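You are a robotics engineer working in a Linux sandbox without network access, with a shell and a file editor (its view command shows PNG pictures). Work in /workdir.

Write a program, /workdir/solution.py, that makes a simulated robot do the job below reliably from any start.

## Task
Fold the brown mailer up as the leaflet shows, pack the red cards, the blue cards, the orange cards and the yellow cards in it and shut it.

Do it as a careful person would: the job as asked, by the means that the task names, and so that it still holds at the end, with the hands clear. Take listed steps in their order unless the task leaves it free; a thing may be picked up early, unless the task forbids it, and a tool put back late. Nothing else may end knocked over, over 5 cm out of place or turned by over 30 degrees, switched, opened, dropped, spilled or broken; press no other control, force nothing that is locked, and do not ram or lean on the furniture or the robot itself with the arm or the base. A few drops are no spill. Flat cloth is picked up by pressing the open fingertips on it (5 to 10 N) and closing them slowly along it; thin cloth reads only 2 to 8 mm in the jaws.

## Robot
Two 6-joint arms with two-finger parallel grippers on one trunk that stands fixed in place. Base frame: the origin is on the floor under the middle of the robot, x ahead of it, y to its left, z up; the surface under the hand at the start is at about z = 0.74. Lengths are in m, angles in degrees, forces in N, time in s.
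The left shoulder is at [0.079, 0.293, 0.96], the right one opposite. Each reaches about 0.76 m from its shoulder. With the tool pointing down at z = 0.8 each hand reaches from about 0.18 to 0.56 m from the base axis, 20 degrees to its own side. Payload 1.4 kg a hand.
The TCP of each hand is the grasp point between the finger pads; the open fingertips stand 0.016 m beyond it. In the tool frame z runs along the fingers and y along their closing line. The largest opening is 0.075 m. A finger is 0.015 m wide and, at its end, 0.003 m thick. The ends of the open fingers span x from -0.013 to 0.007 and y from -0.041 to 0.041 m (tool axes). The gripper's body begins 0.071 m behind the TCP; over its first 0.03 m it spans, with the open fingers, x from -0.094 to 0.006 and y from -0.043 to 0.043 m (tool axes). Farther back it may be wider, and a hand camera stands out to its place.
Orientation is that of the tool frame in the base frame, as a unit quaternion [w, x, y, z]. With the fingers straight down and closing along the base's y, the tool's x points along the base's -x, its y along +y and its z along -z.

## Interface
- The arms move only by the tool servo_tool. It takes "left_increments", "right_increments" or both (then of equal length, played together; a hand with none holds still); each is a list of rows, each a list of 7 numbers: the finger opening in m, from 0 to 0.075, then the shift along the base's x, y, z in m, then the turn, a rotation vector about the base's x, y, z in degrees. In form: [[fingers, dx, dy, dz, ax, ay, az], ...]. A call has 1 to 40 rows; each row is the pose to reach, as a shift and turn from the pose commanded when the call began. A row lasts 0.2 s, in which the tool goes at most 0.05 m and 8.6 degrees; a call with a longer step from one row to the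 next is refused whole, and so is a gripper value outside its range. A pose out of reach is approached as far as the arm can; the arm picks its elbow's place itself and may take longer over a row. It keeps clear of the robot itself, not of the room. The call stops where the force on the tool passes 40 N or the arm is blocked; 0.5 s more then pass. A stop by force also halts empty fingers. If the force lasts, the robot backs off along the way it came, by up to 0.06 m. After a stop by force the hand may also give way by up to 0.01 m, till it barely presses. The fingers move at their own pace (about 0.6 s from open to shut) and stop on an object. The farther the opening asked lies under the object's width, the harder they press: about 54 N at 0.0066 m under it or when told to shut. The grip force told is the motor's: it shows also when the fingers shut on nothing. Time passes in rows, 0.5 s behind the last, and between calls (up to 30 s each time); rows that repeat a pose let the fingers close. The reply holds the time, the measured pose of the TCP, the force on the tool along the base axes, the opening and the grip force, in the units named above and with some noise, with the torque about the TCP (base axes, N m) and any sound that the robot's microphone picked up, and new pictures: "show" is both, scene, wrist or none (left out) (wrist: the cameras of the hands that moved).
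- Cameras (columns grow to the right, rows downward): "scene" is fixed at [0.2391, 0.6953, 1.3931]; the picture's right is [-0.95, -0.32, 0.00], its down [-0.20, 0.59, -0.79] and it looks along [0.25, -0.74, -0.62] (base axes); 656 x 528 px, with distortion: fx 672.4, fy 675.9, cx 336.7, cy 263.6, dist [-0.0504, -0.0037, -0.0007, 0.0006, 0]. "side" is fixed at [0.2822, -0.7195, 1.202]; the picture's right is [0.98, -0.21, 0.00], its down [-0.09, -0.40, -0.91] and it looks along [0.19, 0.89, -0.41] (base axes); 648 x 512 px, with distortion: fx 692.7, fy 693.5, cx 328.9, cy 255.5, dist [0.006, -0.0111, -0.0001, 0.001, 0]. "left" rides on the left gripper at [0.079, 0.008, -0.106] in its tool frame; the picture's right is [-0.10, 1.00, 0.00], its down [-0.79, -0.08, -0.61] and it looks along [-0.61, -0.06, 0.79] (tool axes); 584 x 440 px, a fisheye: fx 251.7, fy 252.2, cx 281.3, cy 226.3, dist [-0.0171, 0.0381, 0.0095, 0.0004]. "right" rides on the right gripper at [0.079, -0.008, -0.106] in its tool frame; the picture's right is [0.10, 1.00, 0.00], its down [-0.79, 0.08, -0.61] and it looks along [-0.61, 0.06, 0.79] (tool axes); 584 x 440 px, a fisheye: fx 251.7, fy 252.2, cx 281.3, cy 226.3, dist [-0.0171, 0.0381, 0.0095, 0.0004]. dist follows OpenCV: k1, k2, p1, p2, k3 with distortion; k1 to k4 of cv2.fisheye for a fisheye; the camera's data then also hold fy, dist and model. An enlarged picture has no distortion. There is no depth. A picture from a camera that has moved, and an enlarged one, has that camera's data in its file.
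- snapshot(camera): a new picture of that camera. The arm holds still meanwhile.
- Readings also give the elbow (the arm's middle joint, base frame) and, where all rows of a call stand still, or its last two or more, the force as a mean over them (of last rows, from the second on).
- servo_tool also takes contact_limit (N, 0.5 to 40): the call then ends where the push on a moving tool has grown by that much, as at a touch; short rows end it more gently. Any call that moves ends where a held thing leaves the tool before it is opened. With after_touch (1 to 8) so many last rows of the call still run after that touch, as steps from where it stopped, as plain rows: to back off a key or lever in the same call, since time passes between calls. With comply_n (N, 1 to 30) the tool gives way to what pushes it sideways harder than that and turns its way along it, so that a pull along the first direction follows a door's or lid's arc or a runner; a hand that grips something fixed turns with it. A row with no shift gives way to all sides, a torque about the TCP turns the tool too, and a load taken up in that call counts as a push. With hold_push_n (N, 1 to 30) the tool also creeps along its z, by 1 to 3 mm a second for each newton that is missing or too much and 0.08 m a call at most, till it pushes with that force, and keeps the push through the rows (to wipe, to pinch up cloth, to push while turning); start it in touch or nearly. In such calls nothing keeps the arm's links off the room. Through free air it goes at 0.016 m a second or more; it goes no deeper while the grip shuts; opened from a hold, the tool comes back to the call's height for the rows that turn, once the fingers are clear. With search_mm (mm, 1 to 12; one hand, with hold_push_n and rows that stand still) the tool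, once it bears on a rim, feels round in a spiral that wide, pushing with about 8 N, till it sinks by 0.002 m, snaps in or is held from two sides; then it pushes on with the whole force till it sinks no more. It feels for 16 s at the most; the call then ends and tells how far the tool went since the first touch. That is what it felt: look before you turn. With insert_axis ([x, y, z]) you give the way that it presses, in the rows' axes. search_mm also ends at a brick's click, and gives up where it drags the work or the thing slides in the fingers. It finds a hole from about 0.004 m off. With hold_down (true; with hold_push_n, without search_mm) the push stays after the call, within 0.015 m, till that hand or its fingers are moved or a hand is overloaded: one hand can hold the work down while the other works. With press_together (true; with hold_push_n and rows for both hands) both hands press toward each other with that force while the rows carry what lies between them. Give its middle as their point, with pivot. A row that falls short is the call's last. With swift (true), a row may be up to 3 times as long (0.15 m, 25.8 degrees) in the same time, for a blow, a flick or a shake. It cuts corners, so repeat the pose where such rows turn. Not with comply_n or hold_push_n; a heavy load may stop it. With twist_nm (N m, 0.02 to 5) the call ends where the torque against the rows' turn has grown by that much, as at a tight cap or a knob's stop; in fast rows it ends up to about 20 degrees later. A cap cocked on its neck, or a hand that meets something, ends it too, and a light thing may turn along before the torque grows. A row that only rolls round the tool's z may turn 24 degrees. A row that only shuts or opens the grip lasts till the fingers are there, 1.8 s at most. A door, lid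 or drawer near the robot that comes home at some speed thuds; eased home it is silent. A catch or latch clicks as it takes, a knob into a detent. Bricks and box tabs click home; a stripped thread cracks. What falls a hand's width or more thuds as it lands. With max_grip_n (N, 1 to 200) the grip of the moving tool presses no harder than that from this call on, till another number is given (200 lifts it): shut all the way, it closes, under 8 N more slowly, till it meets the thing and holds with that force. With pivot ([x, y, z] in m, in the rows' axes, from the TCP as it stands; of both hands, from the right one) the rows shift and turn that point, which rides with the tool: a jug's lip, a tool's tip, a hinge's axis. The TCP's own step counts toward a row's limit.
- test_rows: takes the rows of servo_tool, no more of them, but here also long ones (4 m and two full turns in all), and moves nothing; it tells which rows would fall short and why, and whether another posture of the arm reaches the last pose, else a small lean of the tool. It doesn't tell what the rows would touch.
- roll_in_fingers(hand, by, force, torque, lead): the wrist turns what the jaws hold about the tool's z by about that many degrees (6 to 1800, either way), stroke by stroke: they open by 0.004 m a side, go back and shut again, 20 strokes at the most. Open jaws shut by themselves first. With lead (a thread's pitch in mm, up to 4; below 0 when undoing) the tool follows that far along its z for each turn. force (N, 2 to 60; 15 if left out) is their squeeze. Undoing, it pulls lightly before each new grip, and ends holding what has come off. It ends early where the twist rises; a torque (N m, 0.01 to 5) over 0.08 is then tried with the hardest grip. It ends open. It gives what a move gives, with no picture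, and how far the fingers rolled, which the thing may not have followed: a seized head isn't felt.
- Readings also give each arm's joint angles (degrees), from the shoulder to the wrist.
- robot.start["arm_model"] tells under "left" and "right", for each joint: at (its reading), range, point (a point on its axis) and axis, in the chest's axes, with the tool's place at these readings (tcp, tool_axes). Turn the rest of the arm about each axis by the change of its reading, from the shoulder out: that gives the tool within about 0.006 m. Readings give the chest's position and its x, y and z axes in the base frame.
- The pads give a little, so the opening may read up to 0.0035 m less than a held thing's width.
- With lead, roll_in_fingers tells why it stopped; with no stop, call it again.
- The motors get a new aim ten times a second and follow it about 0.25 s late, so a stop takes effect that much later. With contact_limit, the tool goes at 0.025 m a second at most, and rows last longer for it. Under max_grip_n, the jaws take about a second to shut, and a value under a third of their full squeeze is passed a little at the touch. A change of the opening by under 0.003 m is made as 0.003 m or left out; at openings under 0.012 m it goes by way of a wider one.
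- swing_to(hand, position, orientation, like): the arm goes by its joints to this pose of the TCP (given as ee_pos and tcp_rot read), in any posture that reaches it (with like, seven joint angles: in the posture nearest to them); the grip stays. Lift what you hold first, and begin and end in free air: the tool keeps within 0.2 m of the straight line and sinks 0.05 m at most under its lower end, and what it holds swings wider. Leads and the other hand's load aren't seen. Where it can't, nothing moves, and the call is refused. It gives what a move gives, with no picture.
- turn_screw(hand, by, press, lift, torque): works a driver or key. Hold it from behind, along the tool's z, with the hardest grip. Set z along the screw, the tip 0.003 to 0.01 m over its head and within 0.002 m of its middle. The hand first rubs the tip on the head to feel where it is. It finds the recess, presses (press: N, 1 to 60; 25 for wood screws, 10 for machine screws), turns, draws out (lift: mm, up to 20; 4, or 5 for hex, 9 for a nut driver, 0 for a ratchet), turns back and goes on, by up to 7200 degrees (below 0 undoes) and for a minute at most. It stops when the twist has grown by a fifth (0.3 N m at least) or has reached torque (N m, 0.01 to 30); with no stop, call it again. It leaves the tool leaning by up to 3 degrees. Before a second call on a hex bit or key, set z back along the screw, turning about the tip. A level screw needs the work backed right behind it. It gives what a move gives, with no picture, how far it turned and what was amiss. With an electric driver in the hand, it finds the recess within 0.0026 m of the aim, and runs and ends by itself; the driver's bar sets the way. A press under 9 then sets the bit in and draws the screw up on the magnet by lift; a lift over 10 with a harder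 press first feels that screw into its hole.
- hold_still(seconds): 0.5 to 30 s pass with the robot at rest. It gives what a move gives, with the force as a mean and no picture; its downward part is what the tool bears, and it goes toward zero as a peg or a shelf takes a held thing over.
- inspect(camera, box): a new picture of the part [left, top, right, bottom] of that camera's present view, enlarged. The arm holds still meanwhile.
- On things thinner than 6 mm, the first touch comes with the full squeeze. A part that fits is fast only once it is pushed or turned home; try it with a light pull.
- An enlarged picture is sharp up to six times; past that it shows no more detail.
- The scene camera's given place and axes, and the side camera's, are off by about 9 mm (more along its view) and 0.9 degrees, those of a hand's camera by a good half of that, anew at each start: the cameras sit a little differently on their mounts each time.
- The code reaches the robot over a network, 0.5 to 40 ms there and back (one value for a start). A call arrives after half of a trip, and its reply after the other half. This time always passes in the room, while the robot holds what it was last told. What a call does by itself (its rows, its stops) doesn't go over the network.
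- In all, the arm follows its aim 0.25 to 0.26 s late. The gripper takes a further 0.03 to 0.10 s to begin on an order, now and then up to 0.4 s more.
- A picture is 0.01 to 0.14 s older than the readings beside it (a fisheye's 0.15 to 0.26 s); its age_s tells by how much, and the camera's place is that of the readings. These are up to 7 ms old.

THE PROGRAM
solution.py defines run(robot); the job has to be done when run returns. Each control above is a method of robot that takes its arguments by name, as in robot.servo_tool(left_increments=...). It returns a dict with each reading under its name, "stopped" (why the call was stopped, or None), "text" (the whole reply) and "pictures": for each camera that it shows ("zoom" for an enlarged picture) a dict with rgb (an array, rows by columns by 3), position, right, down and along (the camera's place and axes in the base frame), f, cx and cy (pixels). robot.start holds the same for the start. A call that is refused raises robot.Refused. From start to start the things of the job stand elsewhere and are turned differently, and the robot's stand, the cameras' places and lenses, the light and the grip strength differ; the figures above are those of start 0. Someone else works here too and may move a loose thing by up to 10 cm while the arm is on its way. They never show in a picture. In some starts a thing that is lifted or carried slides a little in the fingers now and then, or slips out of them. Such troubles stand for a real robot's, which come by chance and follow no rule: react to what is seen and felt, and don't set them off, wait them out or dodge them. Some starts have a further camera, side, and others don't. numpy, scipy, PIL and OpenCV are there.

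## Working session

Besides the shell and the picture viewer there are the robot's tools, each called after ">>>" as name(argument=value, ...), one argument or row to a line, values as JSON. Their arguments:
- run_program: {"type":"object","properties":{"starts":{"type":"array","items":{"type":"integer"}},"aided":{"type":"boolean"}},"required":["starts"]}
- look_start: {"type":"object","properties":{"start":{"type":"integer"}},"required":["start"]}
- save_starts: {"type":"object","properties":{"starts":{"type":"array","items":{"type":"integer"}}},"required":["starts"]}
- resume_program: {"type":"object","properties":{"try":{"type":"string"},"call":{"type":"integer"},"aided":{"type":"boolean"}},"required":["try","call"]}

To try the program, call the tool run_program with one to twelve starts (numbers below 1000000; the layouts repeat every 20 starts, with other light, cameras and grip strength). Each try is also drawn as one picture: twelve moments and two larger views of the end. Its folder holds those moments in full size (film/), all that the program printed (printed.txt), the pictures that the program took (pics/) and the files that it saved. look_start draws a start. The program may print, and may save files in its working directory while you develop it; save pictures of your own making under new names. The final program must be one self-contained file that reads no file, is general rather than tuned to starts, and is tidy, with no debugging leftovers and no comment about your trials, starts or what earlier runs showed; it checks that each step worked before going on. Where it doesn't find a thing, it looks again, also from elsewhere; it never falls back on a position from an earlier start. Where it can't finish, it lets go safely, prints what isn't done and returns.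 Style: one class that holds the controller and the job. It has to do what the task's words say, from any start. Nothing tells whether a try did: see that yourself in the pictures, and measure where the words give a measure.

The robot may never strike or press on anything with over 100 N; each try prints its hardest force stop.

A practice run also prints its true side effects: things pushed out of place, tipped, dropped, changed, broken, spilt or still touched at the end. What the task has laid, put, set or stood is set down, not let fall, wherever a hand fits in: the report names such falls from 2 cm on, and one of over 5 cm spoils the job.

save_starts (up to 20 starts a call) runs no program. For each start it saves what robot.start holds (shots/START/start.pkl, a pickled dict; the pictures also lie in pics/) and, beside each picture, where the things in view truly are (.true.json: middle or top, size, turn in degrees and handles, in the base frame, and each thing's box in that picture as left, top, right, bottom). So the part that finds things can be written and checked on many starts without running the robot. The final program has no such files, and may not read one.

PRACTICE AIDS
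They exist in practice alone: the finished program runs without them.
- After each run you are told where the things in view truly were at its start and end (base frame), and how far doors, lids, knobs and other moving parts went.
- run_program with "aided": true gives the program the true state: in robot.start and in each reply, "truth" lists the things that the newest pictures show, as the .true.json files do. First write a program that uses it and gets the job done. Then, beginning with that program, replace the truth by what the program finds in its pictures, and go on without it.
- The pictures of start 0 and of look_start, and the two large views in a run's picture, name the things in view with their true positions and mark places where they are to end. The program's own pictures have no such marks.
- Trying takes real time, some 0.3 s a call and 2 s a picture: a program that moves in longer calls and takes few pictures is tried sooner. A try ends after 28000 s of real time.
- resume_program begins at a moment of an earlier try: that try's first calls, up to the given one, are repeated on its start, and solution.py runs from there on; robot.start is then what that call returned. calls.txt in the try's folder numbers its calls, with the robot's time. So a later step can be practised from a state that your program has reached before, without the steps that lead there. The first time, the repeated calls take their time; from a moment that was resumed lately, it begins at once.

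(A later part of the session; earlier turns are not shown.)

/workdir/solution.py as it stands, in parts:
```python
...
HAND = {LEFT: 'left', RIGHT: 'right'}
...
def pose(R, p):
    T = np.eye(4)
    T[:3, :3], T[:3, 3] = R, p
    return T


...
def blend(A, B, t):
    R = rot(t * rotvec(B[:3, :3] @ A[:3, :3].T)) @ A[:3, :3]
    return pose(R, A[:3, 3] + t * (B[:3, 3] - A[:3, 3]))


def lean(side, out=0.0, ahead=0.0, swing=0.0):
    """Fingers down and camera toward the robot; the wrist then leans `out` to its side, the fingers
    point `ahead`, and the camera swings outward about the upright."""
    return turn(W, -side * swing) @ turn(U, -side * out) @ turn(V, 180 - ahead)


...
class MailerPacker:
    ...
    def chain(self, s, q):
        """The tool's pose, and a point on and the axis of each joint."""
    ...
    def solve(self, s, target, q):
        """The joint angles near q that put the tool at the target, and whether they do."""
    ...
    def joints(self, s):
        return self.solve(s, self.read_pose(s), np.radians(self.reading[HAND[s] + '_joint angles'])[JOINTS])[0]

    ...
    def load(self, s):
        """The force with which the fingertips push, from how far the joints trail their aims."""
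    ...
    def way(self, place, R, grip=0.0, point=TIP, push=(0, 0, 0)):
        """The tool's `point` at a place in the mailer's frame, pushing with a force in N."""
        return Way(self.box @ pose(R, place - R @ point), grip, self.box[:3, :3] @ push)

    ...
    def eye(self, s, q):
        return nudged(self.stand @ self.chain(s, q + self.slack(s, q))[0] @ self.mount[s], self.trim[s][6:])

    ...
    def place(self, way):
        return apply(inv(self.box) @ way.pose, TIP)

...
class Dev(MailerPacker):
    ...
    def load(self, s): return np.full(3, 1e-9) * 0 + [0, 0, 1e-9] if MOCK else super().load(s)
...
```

```bash
cd /workdir && sed -n 261,500p src/30_fold*
```

```text
        self.note('ear grip', self.opening(s))

    def roll_side(self, s, skew):
        """The near hand raises a side wall against the ears and bends its inner half over them. The
        other hand pinches it flat, and the near hand presses the tabs into their slots."""
        inner = ('inner', s)

        def behind(outer, top, inward=0.0, down=0.0, gap=0.0):
            shape = {('outer', s): outer, ('top', s): top, inner: self.angles[inner] + min(outer, 5)}
            spot = np.interp(outer, [30, 90], [0, 30]), s * np.interp(outer, [0, 30, 70], [208, 196, 175])
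            R = lean(s, np.interp(outer, [20, 80], [44, 59]), 8)
            way = self.above_table(self.against(shape, inner, spot, R, np.interp(outer, [60, 90], [0, 48]), (-s,), gap), 2)
            return self.shifted(way, push=inward * (skew * U - s * V) - down * W)

        def on_top(down):
            return self.way((32, s * 78, 56), lean(s, 61, 9), 42, TIP - s * V * 21, -down * W)._replace(at=TIP - s * V * 21 - 12 * W)

        def astride(v, w, down=0.0, gap=0.0):
            grip = 94.8 - v + gap
            return self.way((-16, s * v, w), lean(s, 0, 34), grip, TIP - s * V * grip / 2, -down * W)

        def show(tag):
            self.note(self.tip(s, TIP - s * V * self.opening(s) / 2), self.load(s), self.tip(-s, TIP - s * V * self.opening(-s) / 2), self.opening(-s), self.heard)
            self.peek(tag, half=130, at=(0, s * 60, 50))

        self.move({s: self.route(s, self.shifted(behind(0, 0), 18 * s * V + 6 * W), 85, 200) + [self.shifted(behind(0, 0), 12 * s * V)]})
        self.settle(s)
        self.bend(s, ('outer', s), lambda a: behind(a, min(a, 6)), 0, 84, 7, by_side=False)
        show('risen')
        self.move({s: [behind(90, *stage) for stage in ((15, 6, 3), (30, 4.5, 6.5), (50, 2, 8.5), (70, 0.8, 9))] + [on_top(9)]}, speed=40, rest=1)
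        show('over')
        loose = self.shifted(self.goal[-s])
        free = loose._replace(grip=30) if self.place(loose)[2] > 10 else loose
        rise = (85 - self.place(loose)[2]) * W
        self.move({-s: [loose, loose, free, free, self.shifted(free, 15 * W), self.shifted(free, rise), astride(20, 85, gap=-30), astride(62, 76, gap=10)]}, speed=80)
        show('above')
        self.settle(-s)
        self.move({-s: [astride(62, 50, 1, 8), astride(63, 38, 5, 3), astride(65, 24, 4, 1), astride(68, 9, 3, 1)],
                   s: [on_top(9), on_top(9), on_top(4), on_top(1)]}, speed=40)
        show('down')
        self.move({-s: [astride(76, 8, 1), astride(85.8, 8)]}, speed=30)
        for force, grip in ((3, 0), (16, 0), (20, 12), (26, 12), (31, 12)) * 3:
            self.move({s: on_top(force), -s: self.goal[-s]._replace(grip=grip)}, speed=60, rest=3)
            show('press %d' % force)
            if len(self.heard) > 1:
                break
        self.release_side(s)

    def release_side(self, s):
        free = self.shifted(self.goal[-s], grip=30 if self.heard else 60)
        self.move({-s: free, s: self.shifted(self.goal[s], push=-6 * W)}, speed=100, rest=3, max_grip_n=200)
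        self.move({-s: [self.shifted(free, 70 * W - 16 * U), self.shifted(free, 75 * W - 16 * U - 120 * s * V)]}, speed=80)
        loose = self.shifted(self.goal[s])
        self.move({s: [loose, loose, self.shifted(loose, 9 * W + 8 * s * V), self.shifted(loose, 25 * W + 70 * s * V)]}, speed=80)
        self.locked.update({(name, s): 90 for name in ('outer', 'top', 'inner', 'front ear', 'back ear')}, front=90, back=90)
        self.angles.update(self.locked)
        latched, self.heard = self.heard, []
        self.look('lid')
        if not latched and not MOCK:
            raise Setback('no click')

    def wall_grip(self, s, ahead, grip, rise=0.0, down=0.0):
        return self.way((-27 - rise / 4, s * 90, 42 + rise), lean(s, 0, ahead), grip, TIP, -down * W)

    def carry_box(self, s, station):
        self.move({s: self.route(s, self.wall_grip(s, 25, 30, 35), 85) + [self.wall_grip(s, 25, 30)]})
        self.move({s: self.wall_grip(s, 25, 0)}, speed=80, rest=3)
        self.box = station
        self.move({s: self.wall_grip(s, 25, 0)}, speed=60, rest=2)
        self.move({s: self.wall_grip(s, 25, 30)}, speed=80, rest=2)

    def lid_push(self, s, a, gap=0.0):
        spot = np.interp(a, [-30, 10], [208, 225]), s * np.interp(a, [-20, 30], [62, 30])
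        return self.sweep('lid', a, spot, lean(s, np.interp(a, [0, 30, 70], [58, 50, 35]), 12), gap)

    def raise_lid(self, s, most=28):
        """One hand holds a side wall while the other swings the lid up and past upright."""
        first = self.angles['lid']
        start, free, held = self.lid_push(s, first, gap=8), self.wall_grip(-s, 52, 30), self.wall_grip(-s, 52, 0)
        self.move({-s: free, s: self.route(s, self.shifted(start, 50 * s * V), 85, 170) + [start]})
        self.move({-s: [held, held, self.shifted(held, push=-8 * W)]}, speed=80, rest=2)
        self.bend(s, 'lid', partial(self.lid_push, s), first, most, 6)
        self.peek('raised', half=150, at=(0, 0, 80))
        self.move({s: [self.lid_push(s, most), self.lid_push(s, -10)]}, speed=80)
        self.move({-s: [held, free, free, self.shifted(free, 26 * W - 24 * U), self.shifted(free, 34 * W - 24 * U - 60 * s * V)]}, speed=80)
        self.angles['lid'] = 3

    def hold_wall(self, s, force=20):
        way = self.way((5, s * 91, 59.8), lean(s, 32, 10), 0, CORNER + s * 2.5 * V)
        self.move({s: [self.shifted(way, 20 * W + 50 * s * V), self.shifted(way, 7 * W)]}, speed=80, rest=1)
        self.settle(s)
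        self.move({s: [way, self.shifted(way, push=-force * W)]}, speed=40, rest=1)

    def bend_lid(self, s, most=76):
        self.set_crease(s, 'lid', partial(self.lid_push, s), 0, most, 22, 50 * W + 60 * s * V, limit=6)

    def ridge_grip(self, s, lid, flap, grip, out, pressing=True):
        """The way point with one fingertip on the lid and the other on the flap, astride their crease."""
        poses = panel_poses({**self.angles, 'lid': lid, 'flap': flap})
        (along, _, up), (down, _, front) = -poses['lid'][:3, :3].T, poses['flap'][:3, :3].T * [[1], [1], [-1]]
        R = lean(s, out, 28, 90)
        span = grip * R[:, 1] * np.sign(R[0, 1])
        behind, below = np.linalg.lstsq(np.c_[along, -down], span + HALF * (front - up), rcond=None)[0]
        on_flap = min(220, 4.5 * max(0, flap - self.angles['flap'])) / below
        on_lid = (min(234, 6 * max(0, lid - self.angles['lid'])) - on_flap * (below + 124.3 * cos(flap))) / (124.3 - behind)
        place = apply(poses['lid'], (246.6, 0, 0)) + behind * along + HALF * up - span / 2
        return self.way(place, R, grip, CORNER, -pressing * (on_flap * front + on_lid * up))

    def shut_lid(self, s, flap=112):
        def show(tag):
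            self.note(self.tip(s, CORNER), self.place(self.goal[s]), self.load(s), self.heard)
            self.peek(tag, half=130, at=(0, 0, 80))

        lid, rest = self.angles['lid'], self.angles['flap']
        start = self.ridge_grip(s, lid, rest, 48, 5)
        self.move({s: self.route(s, self.shifted(start, 25 * W), 175)})
        self.move({s: [start, self.ridge_grip(s, 50, (rest + flap) / 2, 45, -5), self.ridge_grip(s, 55, flap, 42, -12)]}, speed=40, rest=2)
        show('bent in')
        self.move({s: [self.ridge_grip(s, a, flap, 42, -15) for a in (62, 67, 72)]}, speed=40, rest=2)
        show('entered')

        def on_lid(a, force, grip=66, out=8):
            R = lean(s, out, 28, 90)
            lid = panel_poses({**self.angles, 'lid': a})['lid']
            return self.way(apply(lid, (206, 0, -HALF)), R, grip, CORNER + V * np.sign(R[0, 1]) * grip / 2, force * lid[:3, 2])

        self.move({s: on_lid(72, 3, out=0)}, speed=40, rest=2)
        show('let go')
        for force in (5, 9, 14):
            self.move({s: on_lid(90, force)}, speed=40, rest=3)
            show('press %d' % force)
        self.dwell(30)
        up = self.shifted(on_lid(90, 0), 80 * W + 20 * U)
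        self.move({s: [on_lid(90, 0), up, self.shifted(up, 190 * s * V)]}, speed=60)
        self.angles['lid'] = 90
        self.peek('shut', half=150, at=(0, 0, 80))
        self.dwell(30)
        self.peek('later', half=150, at=(0, 0, 80))

    # ---- The job ----

    def insist(self, done, attempt, failure, tries=4):
        for count in range(tries):
            if done():
                return
            try:
                attempt(count)
            except Stopped as stop:
                self.note('STOPPED', stop)
                self.back_off()
                self.look(*(name for name in self.angles if name not in self.locked))
        if not done():
            raise Setback(failure)

    def back_off(self):
        """Lets go, and draws the hands back along their fingers and up."""
        for _ in range(3):
            loose = {s: Way(self.tool(s), min(75, self.opening(s) + 12), np.zeros(3)) for s in HAND}
            back = {s: way._replace(pose=way.pose @ pose(np.eye(3), -35 * W)) for s, way in loose.items()}
            with suppress(Stopped):
                self.move(loose, speed=80, rest=3, max_grip_n=200)
                self.move({s: [way, self.shifted(way, max(0, 120 - self.place(way)[2]) * W)] for s, way in back.items()}, speed=60)
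                return

    def at_station(self):
        off = inv(self.station) @ self.box
        return np.linalg.norm(off[:2, 3]) < 14 and off[0, 0] > cos(4)

    def arrange(self):
        """Clears the table and slides the blank to its station, where either is needed."""
        def attempt(_):
            self.slide(self.station)
            self.clear_table()

        self.clear_table()
        self.insist(self.at_station, attempt, 'the blank does not slide into reach')

    def crease(self, name, least, fold, most):
        """Folds a crease, farther each time, till it stays at the least angle."""
        def attempt(count):
            self.arrange()
            fold(most + 7 * count)

        self.insist(lambda: self.angles.get(name, 0) >= least, attempt, 'a crease does not stay folded')

    def crease_lid(self):
        self.crease(('wing', LEFT), 83, partial(self.crease_wing, LEFT), 155)
        self.crease('flap', 66, partial(self.crease_flap, RIGHT), 115)
        self.crease(('wing', RIGHT), 83, partial(self.crease_wing, RIGHT), 155)

    def crease_walls(self):
        self.crease('back', 55, partial(self.crease_back_wall, LEFT), 144)
        self.crease('front', 75, partial(self.crease_front_wall, RIGHT), 152)
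        for s in HAND:
            self.lift_side(s)

    def crease_ears(self):
        for s in HAND:
            for end, name in ((-1, 'front ear'), (1, 'back ear')):
                self.crease((name, s), 86, partial(self.crease_ear, s, end), 151)

    def build_side(self, s, first):
        if first:
            self.hold_ear(-s)
        else:
            self.hold_base(-s)
        self.roll_side(s, 0.2 * first)

    def pack_all(self):
        def attempt(colour, _):
            T = self.packs[colour]
            handy, taken = self.handy(self.side_of(T)), grown(footprint(panel_corners(self.box, self.angles)), 50)
            approach = grown(footprint([[T[:2, 3], T[:2, 3] - (120, 0)]]), 45)
            if not (self.pack(colour) or self.shift_pack(colour, taken, handy) or self.evict(taken | approach, [colour])):
                raise Setback(f'no hand can get at the {colour} cards')
            self.look()

        for colour in COLOURS:
            self.insist(lambda: colour in self.packed, partial(attempt, colour), f'the {colour} cards are not in the mailer', 8)

    def close_box(self):
        self.carry_box(LEFT, pose(turn(W, -22), self.far[:3, 3]))
        self.raise_lid(RIGHT)
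        self.look('lid')
        self.hold_wall(LEFT)
        self.look('lid', hands=[RIGHT])
        self.bend_lid(RIGHT)
        self.look('lid', 'flap', hands=[RIGHT])
        self.shut_lid(RIGHT)
        self.lift_off(LEFT, slant=0)
        self.look('lid')
```

View /workdir/start0/pics/000_scene.png

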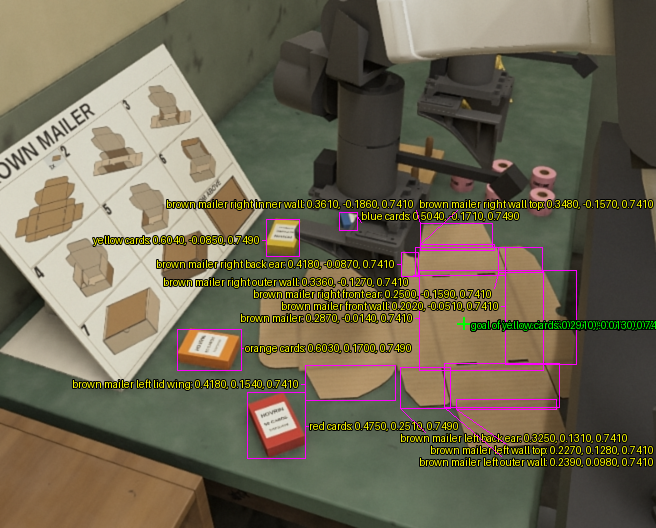

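```bash
cd /workdir && ls runs/088_start5 | head -40; tail -40 runs/088_start5/printed.txt | cut -c1-260; cat dev/mock2.py | head -120; cat tmp/mockall.sh; cat tmp/li.py; nproc
```

```text
calls.txt
ck_end.pkl
ck_packed.pkl
ck_side2.pkl
film
film.png
log_589_look.pkl
log_591_truth.pkl
log_599_look.pkl
log_601_truth.pkl
log_609_look.pkl
log_611_truth.pkl
log_625_look.pkl
log_627_truth.pkl
log_686_look.pkl
log_688_truth.pkl
log_706_inside.pkl
log_713_look.pkl
log_715_truth.pkl
log_735_inside.pkl
log_746_look.pkl
log_748_truth.pkl
log_766_inside.pkl
log_770_look.pkl
log_772_truth.pkl
log_790_inside.pkl
log_794_look.pkl
log_796_truth.pkl
log_825_look.pkl
log_827_truth.pkl
log_835_look.pkl
log_837_truth.pkl
log_854_look.pkl
log_856_truth.pkl
log_888_look.pkl
log_890_truth.pkl
pics
printed.txt
solution.py
z590.jpg
STOPPED a pose is out of reach
NOTE 738 ['right hand out of reach, approached as far as the arm can: row 3 (row 3: joint 4 at its end (1 is at the shoulder); short by 0.008 m and 0.0 degrees)']
NOTE 740 ['right hand out of reach, approached as far as the arm can: row 2 (row 2: joint 4 at its end (1 is at the shoulder); short by 0.014 m and 0.0 degrees)']
NOTE 742 ['right hand out of reach, approached as far as the arm can: row 1 (row 1: joint 4 at its end (1 is at the shoulder); short by 0.006 m and 1.0 degrees)']
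#748 look 0.40 at [422. -23.] 4 err [-2.5  1.3] 0.3 wL 96(+1) flap 102 wR 97(+1) lid -76
pick orange 1 22 [ 2.7 -2.4]
opening 44.8
opening 44.8
inside ('red', [35.0, 38.0], 0) ('blue', [35.0, -42.0], 0) ('orange', [-25.0, 39.0], 0)
#772 look 0.38 at [424. -25.] 4 err [-1.5 -0. ] 0.5 
pick yellow -1 22 [0.6 0.5]
opening 44.8
opening 44.8
inside ('red', [36.0, 42.0], 1) ('blue', [36.0, -38.0], -1) ('orange', [-24.0, 42.0], 0) ('yellow', [-26.0, -40.0], -1)
#796 look 0.39 at [427. -23.] 4 err [0.9 1.1] 0.3 
== checkpoint packed call 796
  B lid -65/0.0(-2,-2) -55/0.3(-4,-3) -44=-48/0.7(-5,-3) -32/0.9(-7,-3) -19/0.8(-7,-3) -7=-9/0.9(-9,-6) 7/0.6(-2,-2) 14/0.6(-1,-2) 20=20/0.6(0,-2) 25/0.9(0,-2) 28/1.9(-0,-2)
#819 t1235 raised: flap 104 lid 27 off [1.3 1.4] 0.6 tilt 0
#827 look 0.39 at [397. -20.] -22 err [ 1.2 -2.7] -0.3 lid 6
#837 look 0.45 at [397. -16.] -22 err [-0.5  1. ] -0.2 lid 5(+1)
  B lid 11/0.4(0,-2) 23/0.5(0,-2) 34=34/1.2(-1,-2) 47/2.0(0,-2) 60/2.5(1,-6) 66=65/4.3(-0,-4) 67/9.8(-3,-2)
#849 t1267 pressed:  off [ 0.1 -0.1] -0.0 tilt 0
#856 look 0.41 at [397. -16.] -21 err [-0.6  1.7] 0.0 flap 101(+1) lid 17(-0)
[-29.6  -3.4  98.5] [-27.6   5.3 105.8] [ 0.  -0.2 -1.9] []
#860 t1312 bent in: flap 116 lid 59 off [0.1 0.2] 0.1 tilt 0
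[-35.8  -4.7  76.4] [-35.7   5.3  81.2] [ 1.5  0.7 -3.6] []
#863 t1314 entered: flap 112 lid 74 off [0.1 0.2] 0.1 tilt 0
[-45.8  -4.2  82. ] [-49.3   5.3  87.3] [-1.7  0.3 -2.5] []
#866 t1316 let go: flap 101 lid 72 off [0.1 0.2] 0.1 tilt 0
[-48.2  -5.6  60.8] [-52.8   5.3  66. ] [-0.8  0.9 -5.3] []
#869 t1318 press 5: lid 91 off [0.1 0.2] 0.1 tilt 0
[-48.2  -6.4  59.8] [-52.8   5.3  66. ] [-0.7  0.9 -9.3] []
#872 t1320 press 9:  off [0.1 0.2] 0.1 tilt 0
[-47.9  -8.   58.4] [-52.8   5.3  66. ] [ -0.5   0.8 -14.3] []
#875 t1321 press 14:  off [0.1 0.2] 0.1 tilt 0
#879 t1358 shut: lid 47 off [0. 0.] 0.0 tilt 0
#882 t1388 later:  off [-0.2 -0.1] -0.0 tilt 0
#890 look 0.45 at [397. -16.] -21 err [0.  0.9] 0.1 lid 48
== checkpoint end call 890
END t 1394
"""usage: mock2.py start[,start..] [-v] ; dry-runs solution.py (dev build) without physics"""
import sys,io,contextlib,os,pickle,json
G={'__name__':'sol'}; exec(compile(open('/workdir/solution.py').read(),'solution.py','exec'),G); globals().update({k:v for k,v in G.items() if k!='__name__'})
G['DRIVE_GIVE'][:]=0; G['MOCK']=True
SP=np.array([(0,.09,0,-.118,.018),(0,.04,0,-.125,.007),(0,-.044,0,-.105,.028),(0,-.044,0,-.135,.028),(0,-.003,.038,-.085,.01),(0,-.003,-.038,-.085,.01),(0,-.078,.035,-.088,.01),(0,-.078,-.035,-.088,.01),(0,-.088,0,-.066,.01),(0,-.002,.02,-.06,.009),(0,-.002,-.02,-.06,.009),(0,-.003,0,.008,.007),(0,-.01,0,-.02,.013),(0,-.03,0,-.05,.02),(0,-.085,0,-.11,.013),
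 (1,0,0,-.03,.028),(2,.04,0,-.07,.028),(2,.07,0,-.07,.03),(2,.04,0,-.03,.028),(2,0,0,0,.036),(3,0,0,-.06,.03),(3,0,0,-.12,.03),(3,0,0,-.18,.03)])*[1,1000,1000,1000,1000]
def frame(z,x):
    z=unit(z); x=np.asarray(x,float); x=unit(x-z*(x@z)); return np.stack([x,np.cross(z,x),z],1)
def spheres(k,s,q,g=0):
    T,P,Ax=k.chain(s,q)
    if s<0: Ax=Ax*np.array([1,1,1,1,-1,-1])[:,None]
    F=[T,pose(frame(-Ax[5],-Ax[4]),P[5]),pose(frame(np.cross(Ax[4],Ax[3]),Ax[4]),P[3]),pose(frame(P[3]-P[2],Ax[3]),P[3])]
    return np.array([apply(F[int(p[0])],p[1:4]+np.array([0,(np.sign(p[2]) if i in (9,10) else 0)*g/2,0])) for i,p in enumerate(SP)])
def d_body(c):
    dx=c[:,0]-157; dz=np.maximum(790-c[:,2],c[:,2]-852); d=np.hypot(np.maximum(dx,0),np.maximum(dz,0))+np.minimum(np.maximum(dx,dz),0)-SP[:,4]; return d.min(),int(d.argmin())
def d_arms(a,b):
    d=np.linalg.norm(a[:,None]-b,axis=-1)-SP[:,4,None]-SP[:,4]; return d.min(),tuple(map(int,np.unravel_index(d.argmin(),d.shape)))
def d_table(c):
    d=c[:,2]-SP[:,4]-740; d[11:13]=1000; return d.min(),int(d.argmin())
import functools
@functools.lru_cache(200)
def hand_points(g):
    """points with radii, tool frame"""
    F=finger_points(g).reshape(4,-1,7,3)[:,::3].reshape(-1,3)
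    B=np.array([(x,y,z) for x in np.linspace(-94,6,9) for y in np.linspace(-41,41,8) for z in (-64,-74,-84) if abs(y)>40 or x in(-94,6) or z==-64])
    R=np.array([(x,k*(g/2+23),-60) for x in np.linspace(-92,3,8) for k in (1,-1)])
    P=np.vstack([F,B,R]); P=np.c_[P,np.zeros(len(P))]
    return np.vstack([P,SP[[0,2,3,14],1:],[(x,0,-124,6) for x in range(0,90,10)],[(-44,0,z,30) for z in (-160,-185)]])
def poly_dist(outline,Q):
    a=outline; d=np.roll(outline,-1,0)-a; t=np.clip(((Q[:,None,:2]-a)*d).sum(-1)/((d*d).sum(-1)+1e-9),0,1)
    e=np.linalg.norm(Q[:,None,:2]-a-t[...,None]*d,axis=-1).min(1); e[inside(outline,Q)]=0
    return np.hypot(e,Q[:,2])-1.5
def clearance(T,g,angles,skip=(),tipfree=0):
    H=hand_points(round(g)); H=H[H[:,2]<16-tipfree+.01]; P=apply(T,H[:,:3]); best=(99,None)
    for n,X in panel_poses(angles).items():
        if n is None or n in skip or abs(X[2,2]-1)<1e-3 and abs(X[2,3])<1: continue
        Q=apply(inv(X),P); near=np.abs(Q[:,2])-H[:,3]<best[0]
        if not near.any(): continue
        d=poly_dist(PANELS[n].outline,Q[near])-H[near,3]; i=d.argmin()
        if d[i]<best[0]: best=(d[i],(n,tuple(H[near][i,:3].round().astype(int).tolist())))
    return best
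def d_panels(job,T,g): return clearance(inv(job.box)@T,g,job.angles)
class Mock:
    class Refused(Exception): pass
    def __init__(m,start,tag=''):
        m.start=start; m.k=MailerPacker(m); m.q={s:m.k.joints(s) for s in HAND}; m.T={s:m.k.read_pose(s) for s in HAND}; m.g={s:start[HAND[s]+'_grip_width'] for s in HAND}; m.t=0; m.n=0; m.tag=tag; m.bad=[]; m.held={}
    def reply(m):
        r=dict(stopped=None,text='t: 0',t=round(m.t,1),pictures=dict(m.start['pictures'],zoom=m.start['pictures']['scene']),truth=[])
        for s,h in HAND.items():
            T=m.T[s] if s not in m.held else m.held[s]; q=Rotation.from_matrix(T[:3,:3]).as_quat(); r[h+'_ee_pos']=(T[:3,3]/1000).tolist(); r[h+'_tcp_rot']=[q[3],*q[:3]]; r[h+'_wrist_force']=[0,0,0]; r[h+'_grip_width']=.066 if abs(m.g[s]-.02)<1e-6 else m.g[s]; r[h+'_finger_force']=0
            r[h+'_joint angles']=list(np.insert(np.degrees(m.q[s]),2,0))
        return r
    def servo_tool(m,**kw):
        m.n+=1; R={s:kw[h+'_increments'] for s,h in HAND.items() if h+'_increments' in kw}; T0=dict(m.T); worst={}
        def note(k,v,x):
            if k not in worst or v<worst[k][0]: worst[k]=(round(float(v)),x)
        f=sys._getframe()
        while f and f.f_code.co_name!='move': f=f.f_back
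        job,speed=(f.f_locals['self'],f.f_locals['speed']) if f else (None,0)
        pushing={s:any(np.abs(w.push).max()>0 for w in f.f_locals['paths'][s]) for s in R} if f else {}
        for s in R:
            m.held.pop(s,None)
            if f and np.abs(job.goal[s].push).max()>0: m.held[s]=job.goal[s].pose
        N=len(next(iter(R.values())))
        for i in range(N):
            m.t+=0.2
            for s,rows in R.items():
                r=rows[i]; m.g[s]=r[0]; m.T[s]=pose(rot(np.radians(r[4:]))@T0[s][:3,:3],T0[s][:3,3]+1000*np.array(r[1:4])); m.q[s],ok=m.k.solve(s,m.T[s],m.q[s]); lim=m.k.arm[s]['range']; mg=np.degrees(np.minimum(m.q[s]-lim[:,0],lim[:,1]-m.q[s]))
                mg[2]-=13
                if not ok or mg.min()<5: note('ik '+HAND[s],mg.min() if ok else -99,('%d/%d'%(i,N),'j%d'%(mg.argmin()+1)))
            c={s:spheres(m.k,s,m.q[s],1000*m.g[s]) for s in HAND}
            for s in R:
                for n,f in (('body',d_body),('table',d_table)):
                    d,j=f(c[s])
                    if d<(28 if n=='body' else -999 if pushing.get(s) else 5): note(n+' '+HAND[s],d,('%d/%d'%(i,N),j))
            for s in R:
                if speed>=100 and not pushing[s]:
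                    d,j=d_panels(job,m.T[s],1000*m.g[s])
                    if d<4: note('card '+HAND[s],d,('%d/%d'%(i,N),j))
            d,j=d_arms(c[1],c[-1])
            for s,Th in m.held.items():
                if s not in R:
                    d2,j2=d_arms(spheres(m.k,s,m.k.solve(s,Th,m.q[s])[0],1000*m.g[s]),c[-s])
                    if d2<d: d,j=d2,j2+('held',)
            if d<22: note('arms',d,('%d/%d'%(i,N),j))
        m.t+=0.5
        if worst:
            f=sys._getframe(); where=[]
            while f:
                if f.f_code.co_filename=='solution.py' and f.f_code.co_name not in('g','play','move','run'): where.append('%s:%d'%(f.f_code.co_name,f.f_lineno))
                f=f.f_back
            m.bad.append(worst); print('!!',m.tag,'call',m.n,where[::-1],worst,file=sys.stderr)
        return m.reply()
    def other(m,**kw): m.n+=1; return m.reply()
    snapshot=inspect=hold_still=test_rows=other
def load(n):
    import glob
    st=pickle.load(open('/workdir/shots/%d/start.pkl'%n,'rb')); T={}
    for f in glob.glob('/workdir/shots/%d/pics/*.true.json'%n):
        d=json.load(open(f))
        for t in (d if isinstance(d,list) else d.get('things',d)): T[t['name']]=t
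    st['truth']=list(T.values()); return st
if __name__=='__main__':
    os.chdir('/workdir/tmp'); G['CFG'].pop('resume',None); G['CFG'].pop('cal',None); G['CFG']['steps']=G['CFG'].get('before',[])+G['CFG']['steps']
    for n in (range(20) if sys.argv[1]=='all' else map(int,sys.argv[1].split(','))):
        m=Mock(load(n),n)
        with contextlib.redirect_stdout(io.StringIO()) as o: G['run'](m)
        if '-v' in sys.argv: print(o.getvalue())
    print('dry run done: %d calls %.0f s'%(m.n,m.t))
cd /workdir
python3 dev/mock2.py ${1:-0,1,2,3,4,5,6,7,8,9} -v > tmp/a.txt 2>&1 & python3 dev/mock2.py ${2:-10,11,12,13,14,15,16,17,18,19} -v > tmp/b.txt 2>&1; wait
cat tmp/a.txt tmp/b.txt | grep -v '^pick\|^$\|^opening\|^!!\|^pinch\|^dry' | tr '\n' ';' | sed 's/END t [0-9]*;/\n/g; s/  */ /g; s/\.[0-9]*//g' | cut -c1-600; grep -h '^!!' tmp/a.txt tmp/b.txt | grep -v "'park:" | cut -c1-200 | head -20
import sys,pickle; sys.path.insert(0,'/workdir')
from solution import *
d,n=pickle.load(open('runs/088_start5/ck_side2.pkl','rb'))
j=Dev.__new__(Dev); j.__dict__.update(d); self=j
for y in (-55,0,70):
  j.box=pose(np.eye(3),[395,y,741.5])
  for s in HAND:
    for out,ah,sw,h in ((0,0,25,235),(0,15,25,235),(0,20,40,225),(10,15,25,225)):
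        q=j.joints(s); way=self.way((-20, 0, h), lean(s, out, ah, sw), 75, self.mount[s][:3, 3])
        for t in np.linspace(0,1,8): q,ok=j.solve(s,blend(j.chain(s,q)[0],way.pose,t),q)
        print(y,s,out,ah,sw,j.place(way),np.degrees(q),ok)
2
```

```bash
cd /workdir && grep -n "flap" runs/08[0-2]_start5/printed.txt | cut -c1-330 | head -30; grep -n "'flap', " runs/082_start5/solution.py | head; grep -n " B " runs/082_start5/printed.txt runs/085_start5/printed.txt | cut -c1-330
```

```text
runs/080_start5/printed.txt:7:#187 t269 held: flap 11 off [-0.8  3.2] 0.0 tilt 0
runs/080_start5/printed.txt:9:#201 t280 pressed: flap 36 off [-1.6  2.7] 0.5 tilt 0
runs/080_start5/printed.txt:10:#211 look 0.76 at [275. -16.] 0 err [ 0.1 -0.2] -0.1 flap 26
runs/080_start5/printed.txt:11:#216 t334 held: flap 27 off [0.1 0. ] -0.0 tilt 0
runs/080_start5/printed.txt:13:#230 t344 pressed: flap 134 off [0.1 0.1] -0.1 tilt 0
runs/080_start5/printed.txt:14:#240 look 0.73 at [275. -16.] 0 err [0.1 0. ] -0.1 flap 79
runs/081_start5/printed.txt:7:#189 t267 held: flap 11 off [-0.1  2.6] 0.4 tilt 0
runs/081_start5/printed.txt:8:  B flap 24/0.6(4,-3) 24/1.7(4,-3) 24=11/2.8(4,-3) 24/3.9(4,-3) 24/5.2(3,-3) 24=12/6.4(3,-2) 24/7.4(2,-3) 24/8.3(3,-2) 24=13/9.1(2,-2) 24/9.6(2,-2) 36/10.0(3,-3) 41=20/10.2(-1,-4) 15/8.5(-7,-3) 15/4.8(-7,-4) 15=15/1.3(-7,-5) 15/0.0(-7,-5) 15/0.0(-7,-6) 15=15/0.0(-7,-6) 15/0.0(-7,-6) 15/0.0(-7,-6) 15
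runs/081_start5/printed.txt:10:#242 look 0.77 at [273. -15.] -1 err [0. 0.] -0.1 flap 5
runs/081_start5/printed.txt:11:#248 t346 lifted: flap 6 off [0.9 1.8] 0.3 tilt 2
runs/081_start5/printed.txt:12:#255 t355 held: flap 15 off [1.7 1.9] 0.3 tilt 0
runs/081_start5/printed.txt:13:  B flap 24/0.4(2,-2) 24/1.2(2,-2) 24=16/2.0(2,-2) 24/2.7(2,-1) 24/3.4(1,-1) 24=16/4.1(1,-1) 24/4.9(1,-1) 24/5.7(1,-1) 24=16/6.2(1,-1) 18/6.4(1,-1) 18/6.1(1,-1) 18=17/5.9(1,-1) 18/5.5(1,-1) 18/5.3(1,-1) 18=17/5.1(1,-1) 18/4.9(1,-1) 18/4.5(1,-1) 18=17/4.2(1,-1) 18/3.9(1,-1) 18/3.6(2,-1) 18=17/3.3(1,
runs/081_start5/printed.txt:15:#308 look 0.76 at [275. -13.] -1 err [ 0.2 -0.2] -0.0 flap 5
runs/081_start5/printed.txt:16:#314 t434 lifted: flap 5 off [0.2 1.7] 0.1 tilt 2
runs/081_start5/printed.txt:17:#321 t443 held: flap 16 off [-0.7  1.9] 0.3 tilt 0
runs/081_start5/printed.txt:18:  B flap 24/1.0(4,-3) 24/2.5(4,-2) 24=16/4.0(4,-2) 24/5.1(4,-2) 24/6.1(4,-2) 24=18/6.8(3,-2) 24/7.4(3,-1) 35/8.0(3,-2) 41=24/9.0(2,-3) 47/10.0(0,-4) 53/10.7(-1,-5) 56=39/10.4(-6,-7) 56/9.8(-13,-9) 15/6.2(-17,-5) 15=19/0.9(-12,-6) 15/0.0(-11,-7) 15/0.0(-3,-5) 15=16/0.0(3,-4) 15/0.0(3,-4) 15/0.0(3,-4
runs/081_start5/printed.txt:20:#374 look 0.76 at [274. -11.] -1 err [-0.2 -0.2] -0.1 flap 15
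runs/081_start5/printed.txt:22:  B flap 18/0.0(4,-5) 18/0.0(4,-5) 18=16/0.0(4,-5) 18/0.0(4,-5) 18/0.0(4,-5) 18=16/0.0(4,-5) 18/0.0(4,-5) 18/0.0(4,-5) 18=16/0.0(4,-5) 18/0.0(4,-5) 18/0.0(4,-5) 18=16/0.0(4,-5) 18/0.0(4,-5) 18/0.0(4,-5) 18=16/0.0(4,-5) 18/0.0(4,-5) 18/0.0(4,-5) 18=16/0.0(4,-5) 18/0.0(4,-5) 18/0.0(4,-5) 18=16/0.0(4,
runs/081_start5/printed.txt:24:#432 look 0.78 at [274. -11.] -1 err [ 0.2 -0.4] -0.1 flap 15
runs/082_start5/printed.txt:8:#190 t268 held: flap 11 off [-0.1  1.2] -0.1 tilt 0
runs/082_start5/printed.txt:9:  B flap 21/0.6(2,-4) 25/1.6(1,-4) 28=12/2.9(0,-4) 30/4.6(-1,-4) 32/6.5(-1,-4) 35=14/8.5(-2,-3) 41/9.9(-1,-3) 53/10.5(-2,-1) 72=64/9.8(-4,-2) 100/8.4(-9,-4) 136/7.2(-10,-4)
runs/082_start5/printed.txt:10:#207 t278 pressed: flap 143 off [-1.   0.1] 0.8 tilt 0
runs/082_start5/printed.txt:11:#217 look 0.69 at [274. -19.] 0 err [-0.3  0.1] -0.1 flap 103
143:    add('flap', 'lid', -V, (246.6, 0, 0), mirror(corner) + corner)
1102:            return self.above_table(self.sweep('flap', a, spot, R, gap, grip, (s,)))
1104:        first = max(15, self.angles.get('flap', 0))
1107:        if self.angles.get('flap', 0) < 15:
1117:        self.set_crease(s, 'flap', at, first, most, 45, 50 * s * V + 50 * W)
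1356:        self.crease('flap', 66, partial(self.crease_flap, RIGHT), 115)
1399:        self.look('lid', 'flap', hands=[RIGHT])
1408:NAMES = {'front wall': 'front', 'back wall': 'back', 'lid': 'lid', 'tuck flap': 'flap', 'lid flap': 'flap', 'flap': 'flap'}
runs/082_start5/printed.txt:3:  B wL 18/0.5(1,4) 20/1.3(1,4) 22=15/2.1(1,4) 24/3.1(1,4) 29/4.0(1,4) 33=25/5.2(1,4) 40/6.3(2,5) 100/3.6(4,-0) 118=121/2.2(3,7) 131/1.5(2,4) 141/1.5(3,3) 151=156/1.7(3,3) 156/2.1(3,2)
runs/082_start5/printed.txt:9:  B flap 21/0.6(2,-4) 25/1.6(1,-4) 28=12/2.9(0,-4) 30/4.6(-1,-4) 32/6.5(-1,-4) 35=14/8.5(-2,-3) 41/9.9(-1,-3) 53/10.5(-2,-1) 72=64/9.8(-4,-2) 100/8.4(-9,-4) 136/7.2(-10,-4)
runs/082_start5/printed.txt:14:  B wR 17/0.5(1,-5) 18/1.3(1,-5) 19=14/2.3(1,-4) 22/3.2(1,-5) 25/4.2(1,-5) 29=22/5.2(2,-5) 38/6.0(2,-5) 91/3.5(5,0) 106=107/2.4(5,-4) 116/2.8(5,-3) 127/2.2(3,-1) 138=142/2.0(3,-1) 148/2.3(3,0) 156/2.4(3,1)
runs/082_start5/printed.txt:23:  B front 14/0.8(-4,1) 21/1.2(-1,-1) 25=22/1.8(-1,-1) 28/2.6(-2,-1) 32/3.4(-2,-1) 35=32/4.6(-2,-1) 40/5.9(-2,-2) 45/7.6(-2,-2) 90=73/6.1(1,2) 106/4.6(-2,2) 118/4.7(-1,2) 130=134/4.2(-1,2) 136/10.9(1,2) 143/18.4(2,1)
runs/082_start5/printed.txt:31:  B feL -1/0.1(-0,-2) 10/0.0(0,-2) 17=13/0.0(2,-3) 23/0.7(2,-3) 32/0.8(1,-3) 40=35/0.9(2,-4) 51/1.1(1,-4) 64/0.8(0,-4) 76=70/0.7(1,-2) 88/0.5(1,-1) 100/0.4(1,-1) 112=105/0.2(3,-3) 123/0.6(2,-4) 136/0.7(1,-3)
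runs/082_start5/printed.txt:34:  B beL 7/0.3(1,-1) 17/0.5(1,-1) 27=28/0.7(0,-2) 38/0.6(0,-2) 50/0.4(1,-2) 58=57/0.6(1,-2) 69/0.3(1,-2) 78/0.6(1,-3) 90=87/0.7(2,-2) 104/0.0(2,-2) 116/0.0(-1,-2) 129=124/0.0(-1,-1) 142/0.0(-1,-1)
runs/082_start5/printed.txt:37:  B feR -4/0.2(0,1) 5/0.0(1,1) 12=8/0.1(1,2) 17/0.4(2,3) 23/0.9(1,4) 32=27/1.2(1,3) 43/0.7(1,4) 52/1.4(1,4) 67=60/0.7(-1,2) 78/1.1(1,3) 92/0.5(1,4) 104=97/0.9(1,5) 119/0.8(2,7) 136/0.3(2,5)
runs/082_start5/printed.txt:40:  B beR 9/0.2(0,-1) 21/0.2(0,1) 31=31/0.6(0,-1) 44/0.5(-1,0) 55/0.8(-0,0) 67=65/0.7(-0,0) 78/1.2(0,-0) 92/0.6(0,-1) 104=103/0.0(-1,0) 115/0.7(-1,0) 128/0.4(1,-0) 140=138/0.2(-1,0)
runs/085_start5/printed.txt:1:  B feL -1/0.0(0,-1) 9/0.0(0,-2) 17=13/0.0(2,-2) 23/0.3(2,-3) 29/1.0(2,-3) 41=36/0.2(1,-4) 48/0.8(2,-3) 60/0.5(1,-3) 71=64/0.7(1,-2) 83/0.2(1,-2) 93/0.4(1,0) 104=96/0.4(1,-1) 116/0.6(2,-4) 128/0.6(2,-4) 137=132/0.7(1,-3) 143/0.6(1,-3) 150/0.4(1,-2)
runs/085_start5/printed.txt:4:  B beL 9/0.2(1,-1) 17/0.5(1,-1) 26=27/0.8(1,-1) 37/0.7(0,-1) 49/0.5(1,-1) 58=56/0.4(1,-3) 67/0.0(1,-3) 76/0.0(1,-3) 86=83/0.0(1,-4) 97/0.0(3,-3) 110/0.0(0,-3) 122=119/0.0(-1,-1) 132/0.0(-1,-0) 140/0.0(-1,-1) 146=141/0.0(-1,0) 151/0.0(-0,1)
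runs/085_start5/printed.txt:7:  B feR -4/0.3(0,1) 6/0.7(-0,1) 17=14/1.1(-0,1) 27/1.7(0,1) 40/1.4(-1,3) 53=48/1.8(-1,3) 71/0.9(-2,3) 84/0.9(0,2) 98=91/0.4(1,2) 111/0.3(2,3) 124/0.2(3,5) 133=130/0.3(2,3) 140/0.5(1,4) 148/0.3(2,2) 154=149/0.4(1,3)
runs/085_start5/printed.txt:10:  B beR 9/0.2(-1,-1) 22/0.3(-1,0) 32=32/0.5(-1,-0) 45/0.5(-1,1) 56/0.6(-1,0) 67=66/0.4(-1,1) 77/0.6(-0,1) 89/0.3(0,1) 100=99/0.0(0,2) 112/0.0(-2,1) 123/0.0(-2,-0) 132=131/0.0(-2,-0) 139/0.0(-2,-1) 143/0.0(-3,-1) 148=147/0.0(-2,-0) 152/0.0(-3,-1)
runs/085_start5/printed.txt:16:  B oR 6/2.1(-1,-7) 18/2.3(1,-3) 32=23,11,21/1.4(1,-0) 45/1.4(-1,-1) 58/1.1(-1,-1) 68=64,6,14/0.9(-0,-1) 73/0.8(0,-0) 79/0.3(0,-0) 84=81,5,13/0.0(1,0)
runs/085_start5/printed.txt:34:  B oL 9/0.9(-1,4) 20/1.3(-1,2) 33=23,12,27/1.4(1,1) 46/1.3(1,1) 59/1.0(0,1) 68=65,6,19/1.1(1,2) 74/1.3(2,3) 81/0.7(0,1) 86=84,6,18/0.7(1,2)
```

```bash
cd /workdir && cat > tmp/li.py <<'E'
import sys,pickle; sys.path.insert(0,'/workdir')
from solution import *
d,n=pickle.load(open('runs/088_start5/ck_side2.pkl','rb'))
j=Dev.__new__(Dev); j.__dict__.update(d); self=j
for x,y in ((430,-55),(430,70),(380,0)):
  j.box=pose(np.eye(3),[x,y,741.5])
  for s in HAND:
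    for u,ah,sw,h in ((-50,0,25,215),(-70,8,25,215)):
        q=j.joints(s); way=self.way((u, 0, h), lean(s, 0, ah, sw), 75, self.mount[s][:3, 3])
        for t in np.linspace(0,1,8): q,ok=j.solve(s,blend(j.chain(s,q)[0],way.pose,t),q)
        lim=j.arm[s]['range']
        print(x,y,s,u,ah,sw,j.place(way),np.degrees(np.minimum(q-lim[:,0],lim[:,1]-q)),ok)
E
python3 tmp/li.py
```

```text
430 -55 1 -50 0 25 [ 20.9 -41.6  91.2] [129.   36.5   3.3  -5.2  88.   99. ] False
430 -55 1 -70 8 25 [ 15.8 -48.6 103.8] [127.3  41.4   8.7   2.8  85.2  97.5] False
430 -55 -1 -50 0 25 [21.7 42.8 93.5] [137.6  32.3  -9.2 -13.4  88.  107.6] False
430 -55 -1 -70 8 25 [ 16.3  49.6 106.2] [136.1  62.1  46.1  19.8  86.4 106.2] True
430 70 1 -50 0 25 [ 20.9 -41.6  91.2] [139.   48.8  24.5   3.8  88.  109. ] True
430 70 1 -70 8 25 [ 15.8 -48.6 103.8] [137.5  65.6  53.1  23.4  86.5 107.6] True
430 70 -1 -50 0 25 [21.7 42.8 93.5] [127.9  37.3   5.   -4.3  88.   97.9] False
430 70 -1 -70 8 25 [ 16.3  49.6 106.2] [126.2  45.   16.3   6.7  85.   96.4] False
380 0 1 -50 0 25 [ 20.9 -41.6  91.2] [129.5  42.9  12.7  -2.2  88.   99.5] False
380 0 1 -70 8 25 [ 15.8 -48.6 103.8] [127.6  62.9  48.1  20.7  85.2  97.8] True
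380 0 -1 -50 0 25 [21.7 42.8 93.5] [129.5  38.4   3.1  -7.3  88.   99.5] False
380 0 -1 -70 8 25 [ 16.3  49.6 106.2] [127.5  62.5  46.8  19.8  85.2  97.7] True
```

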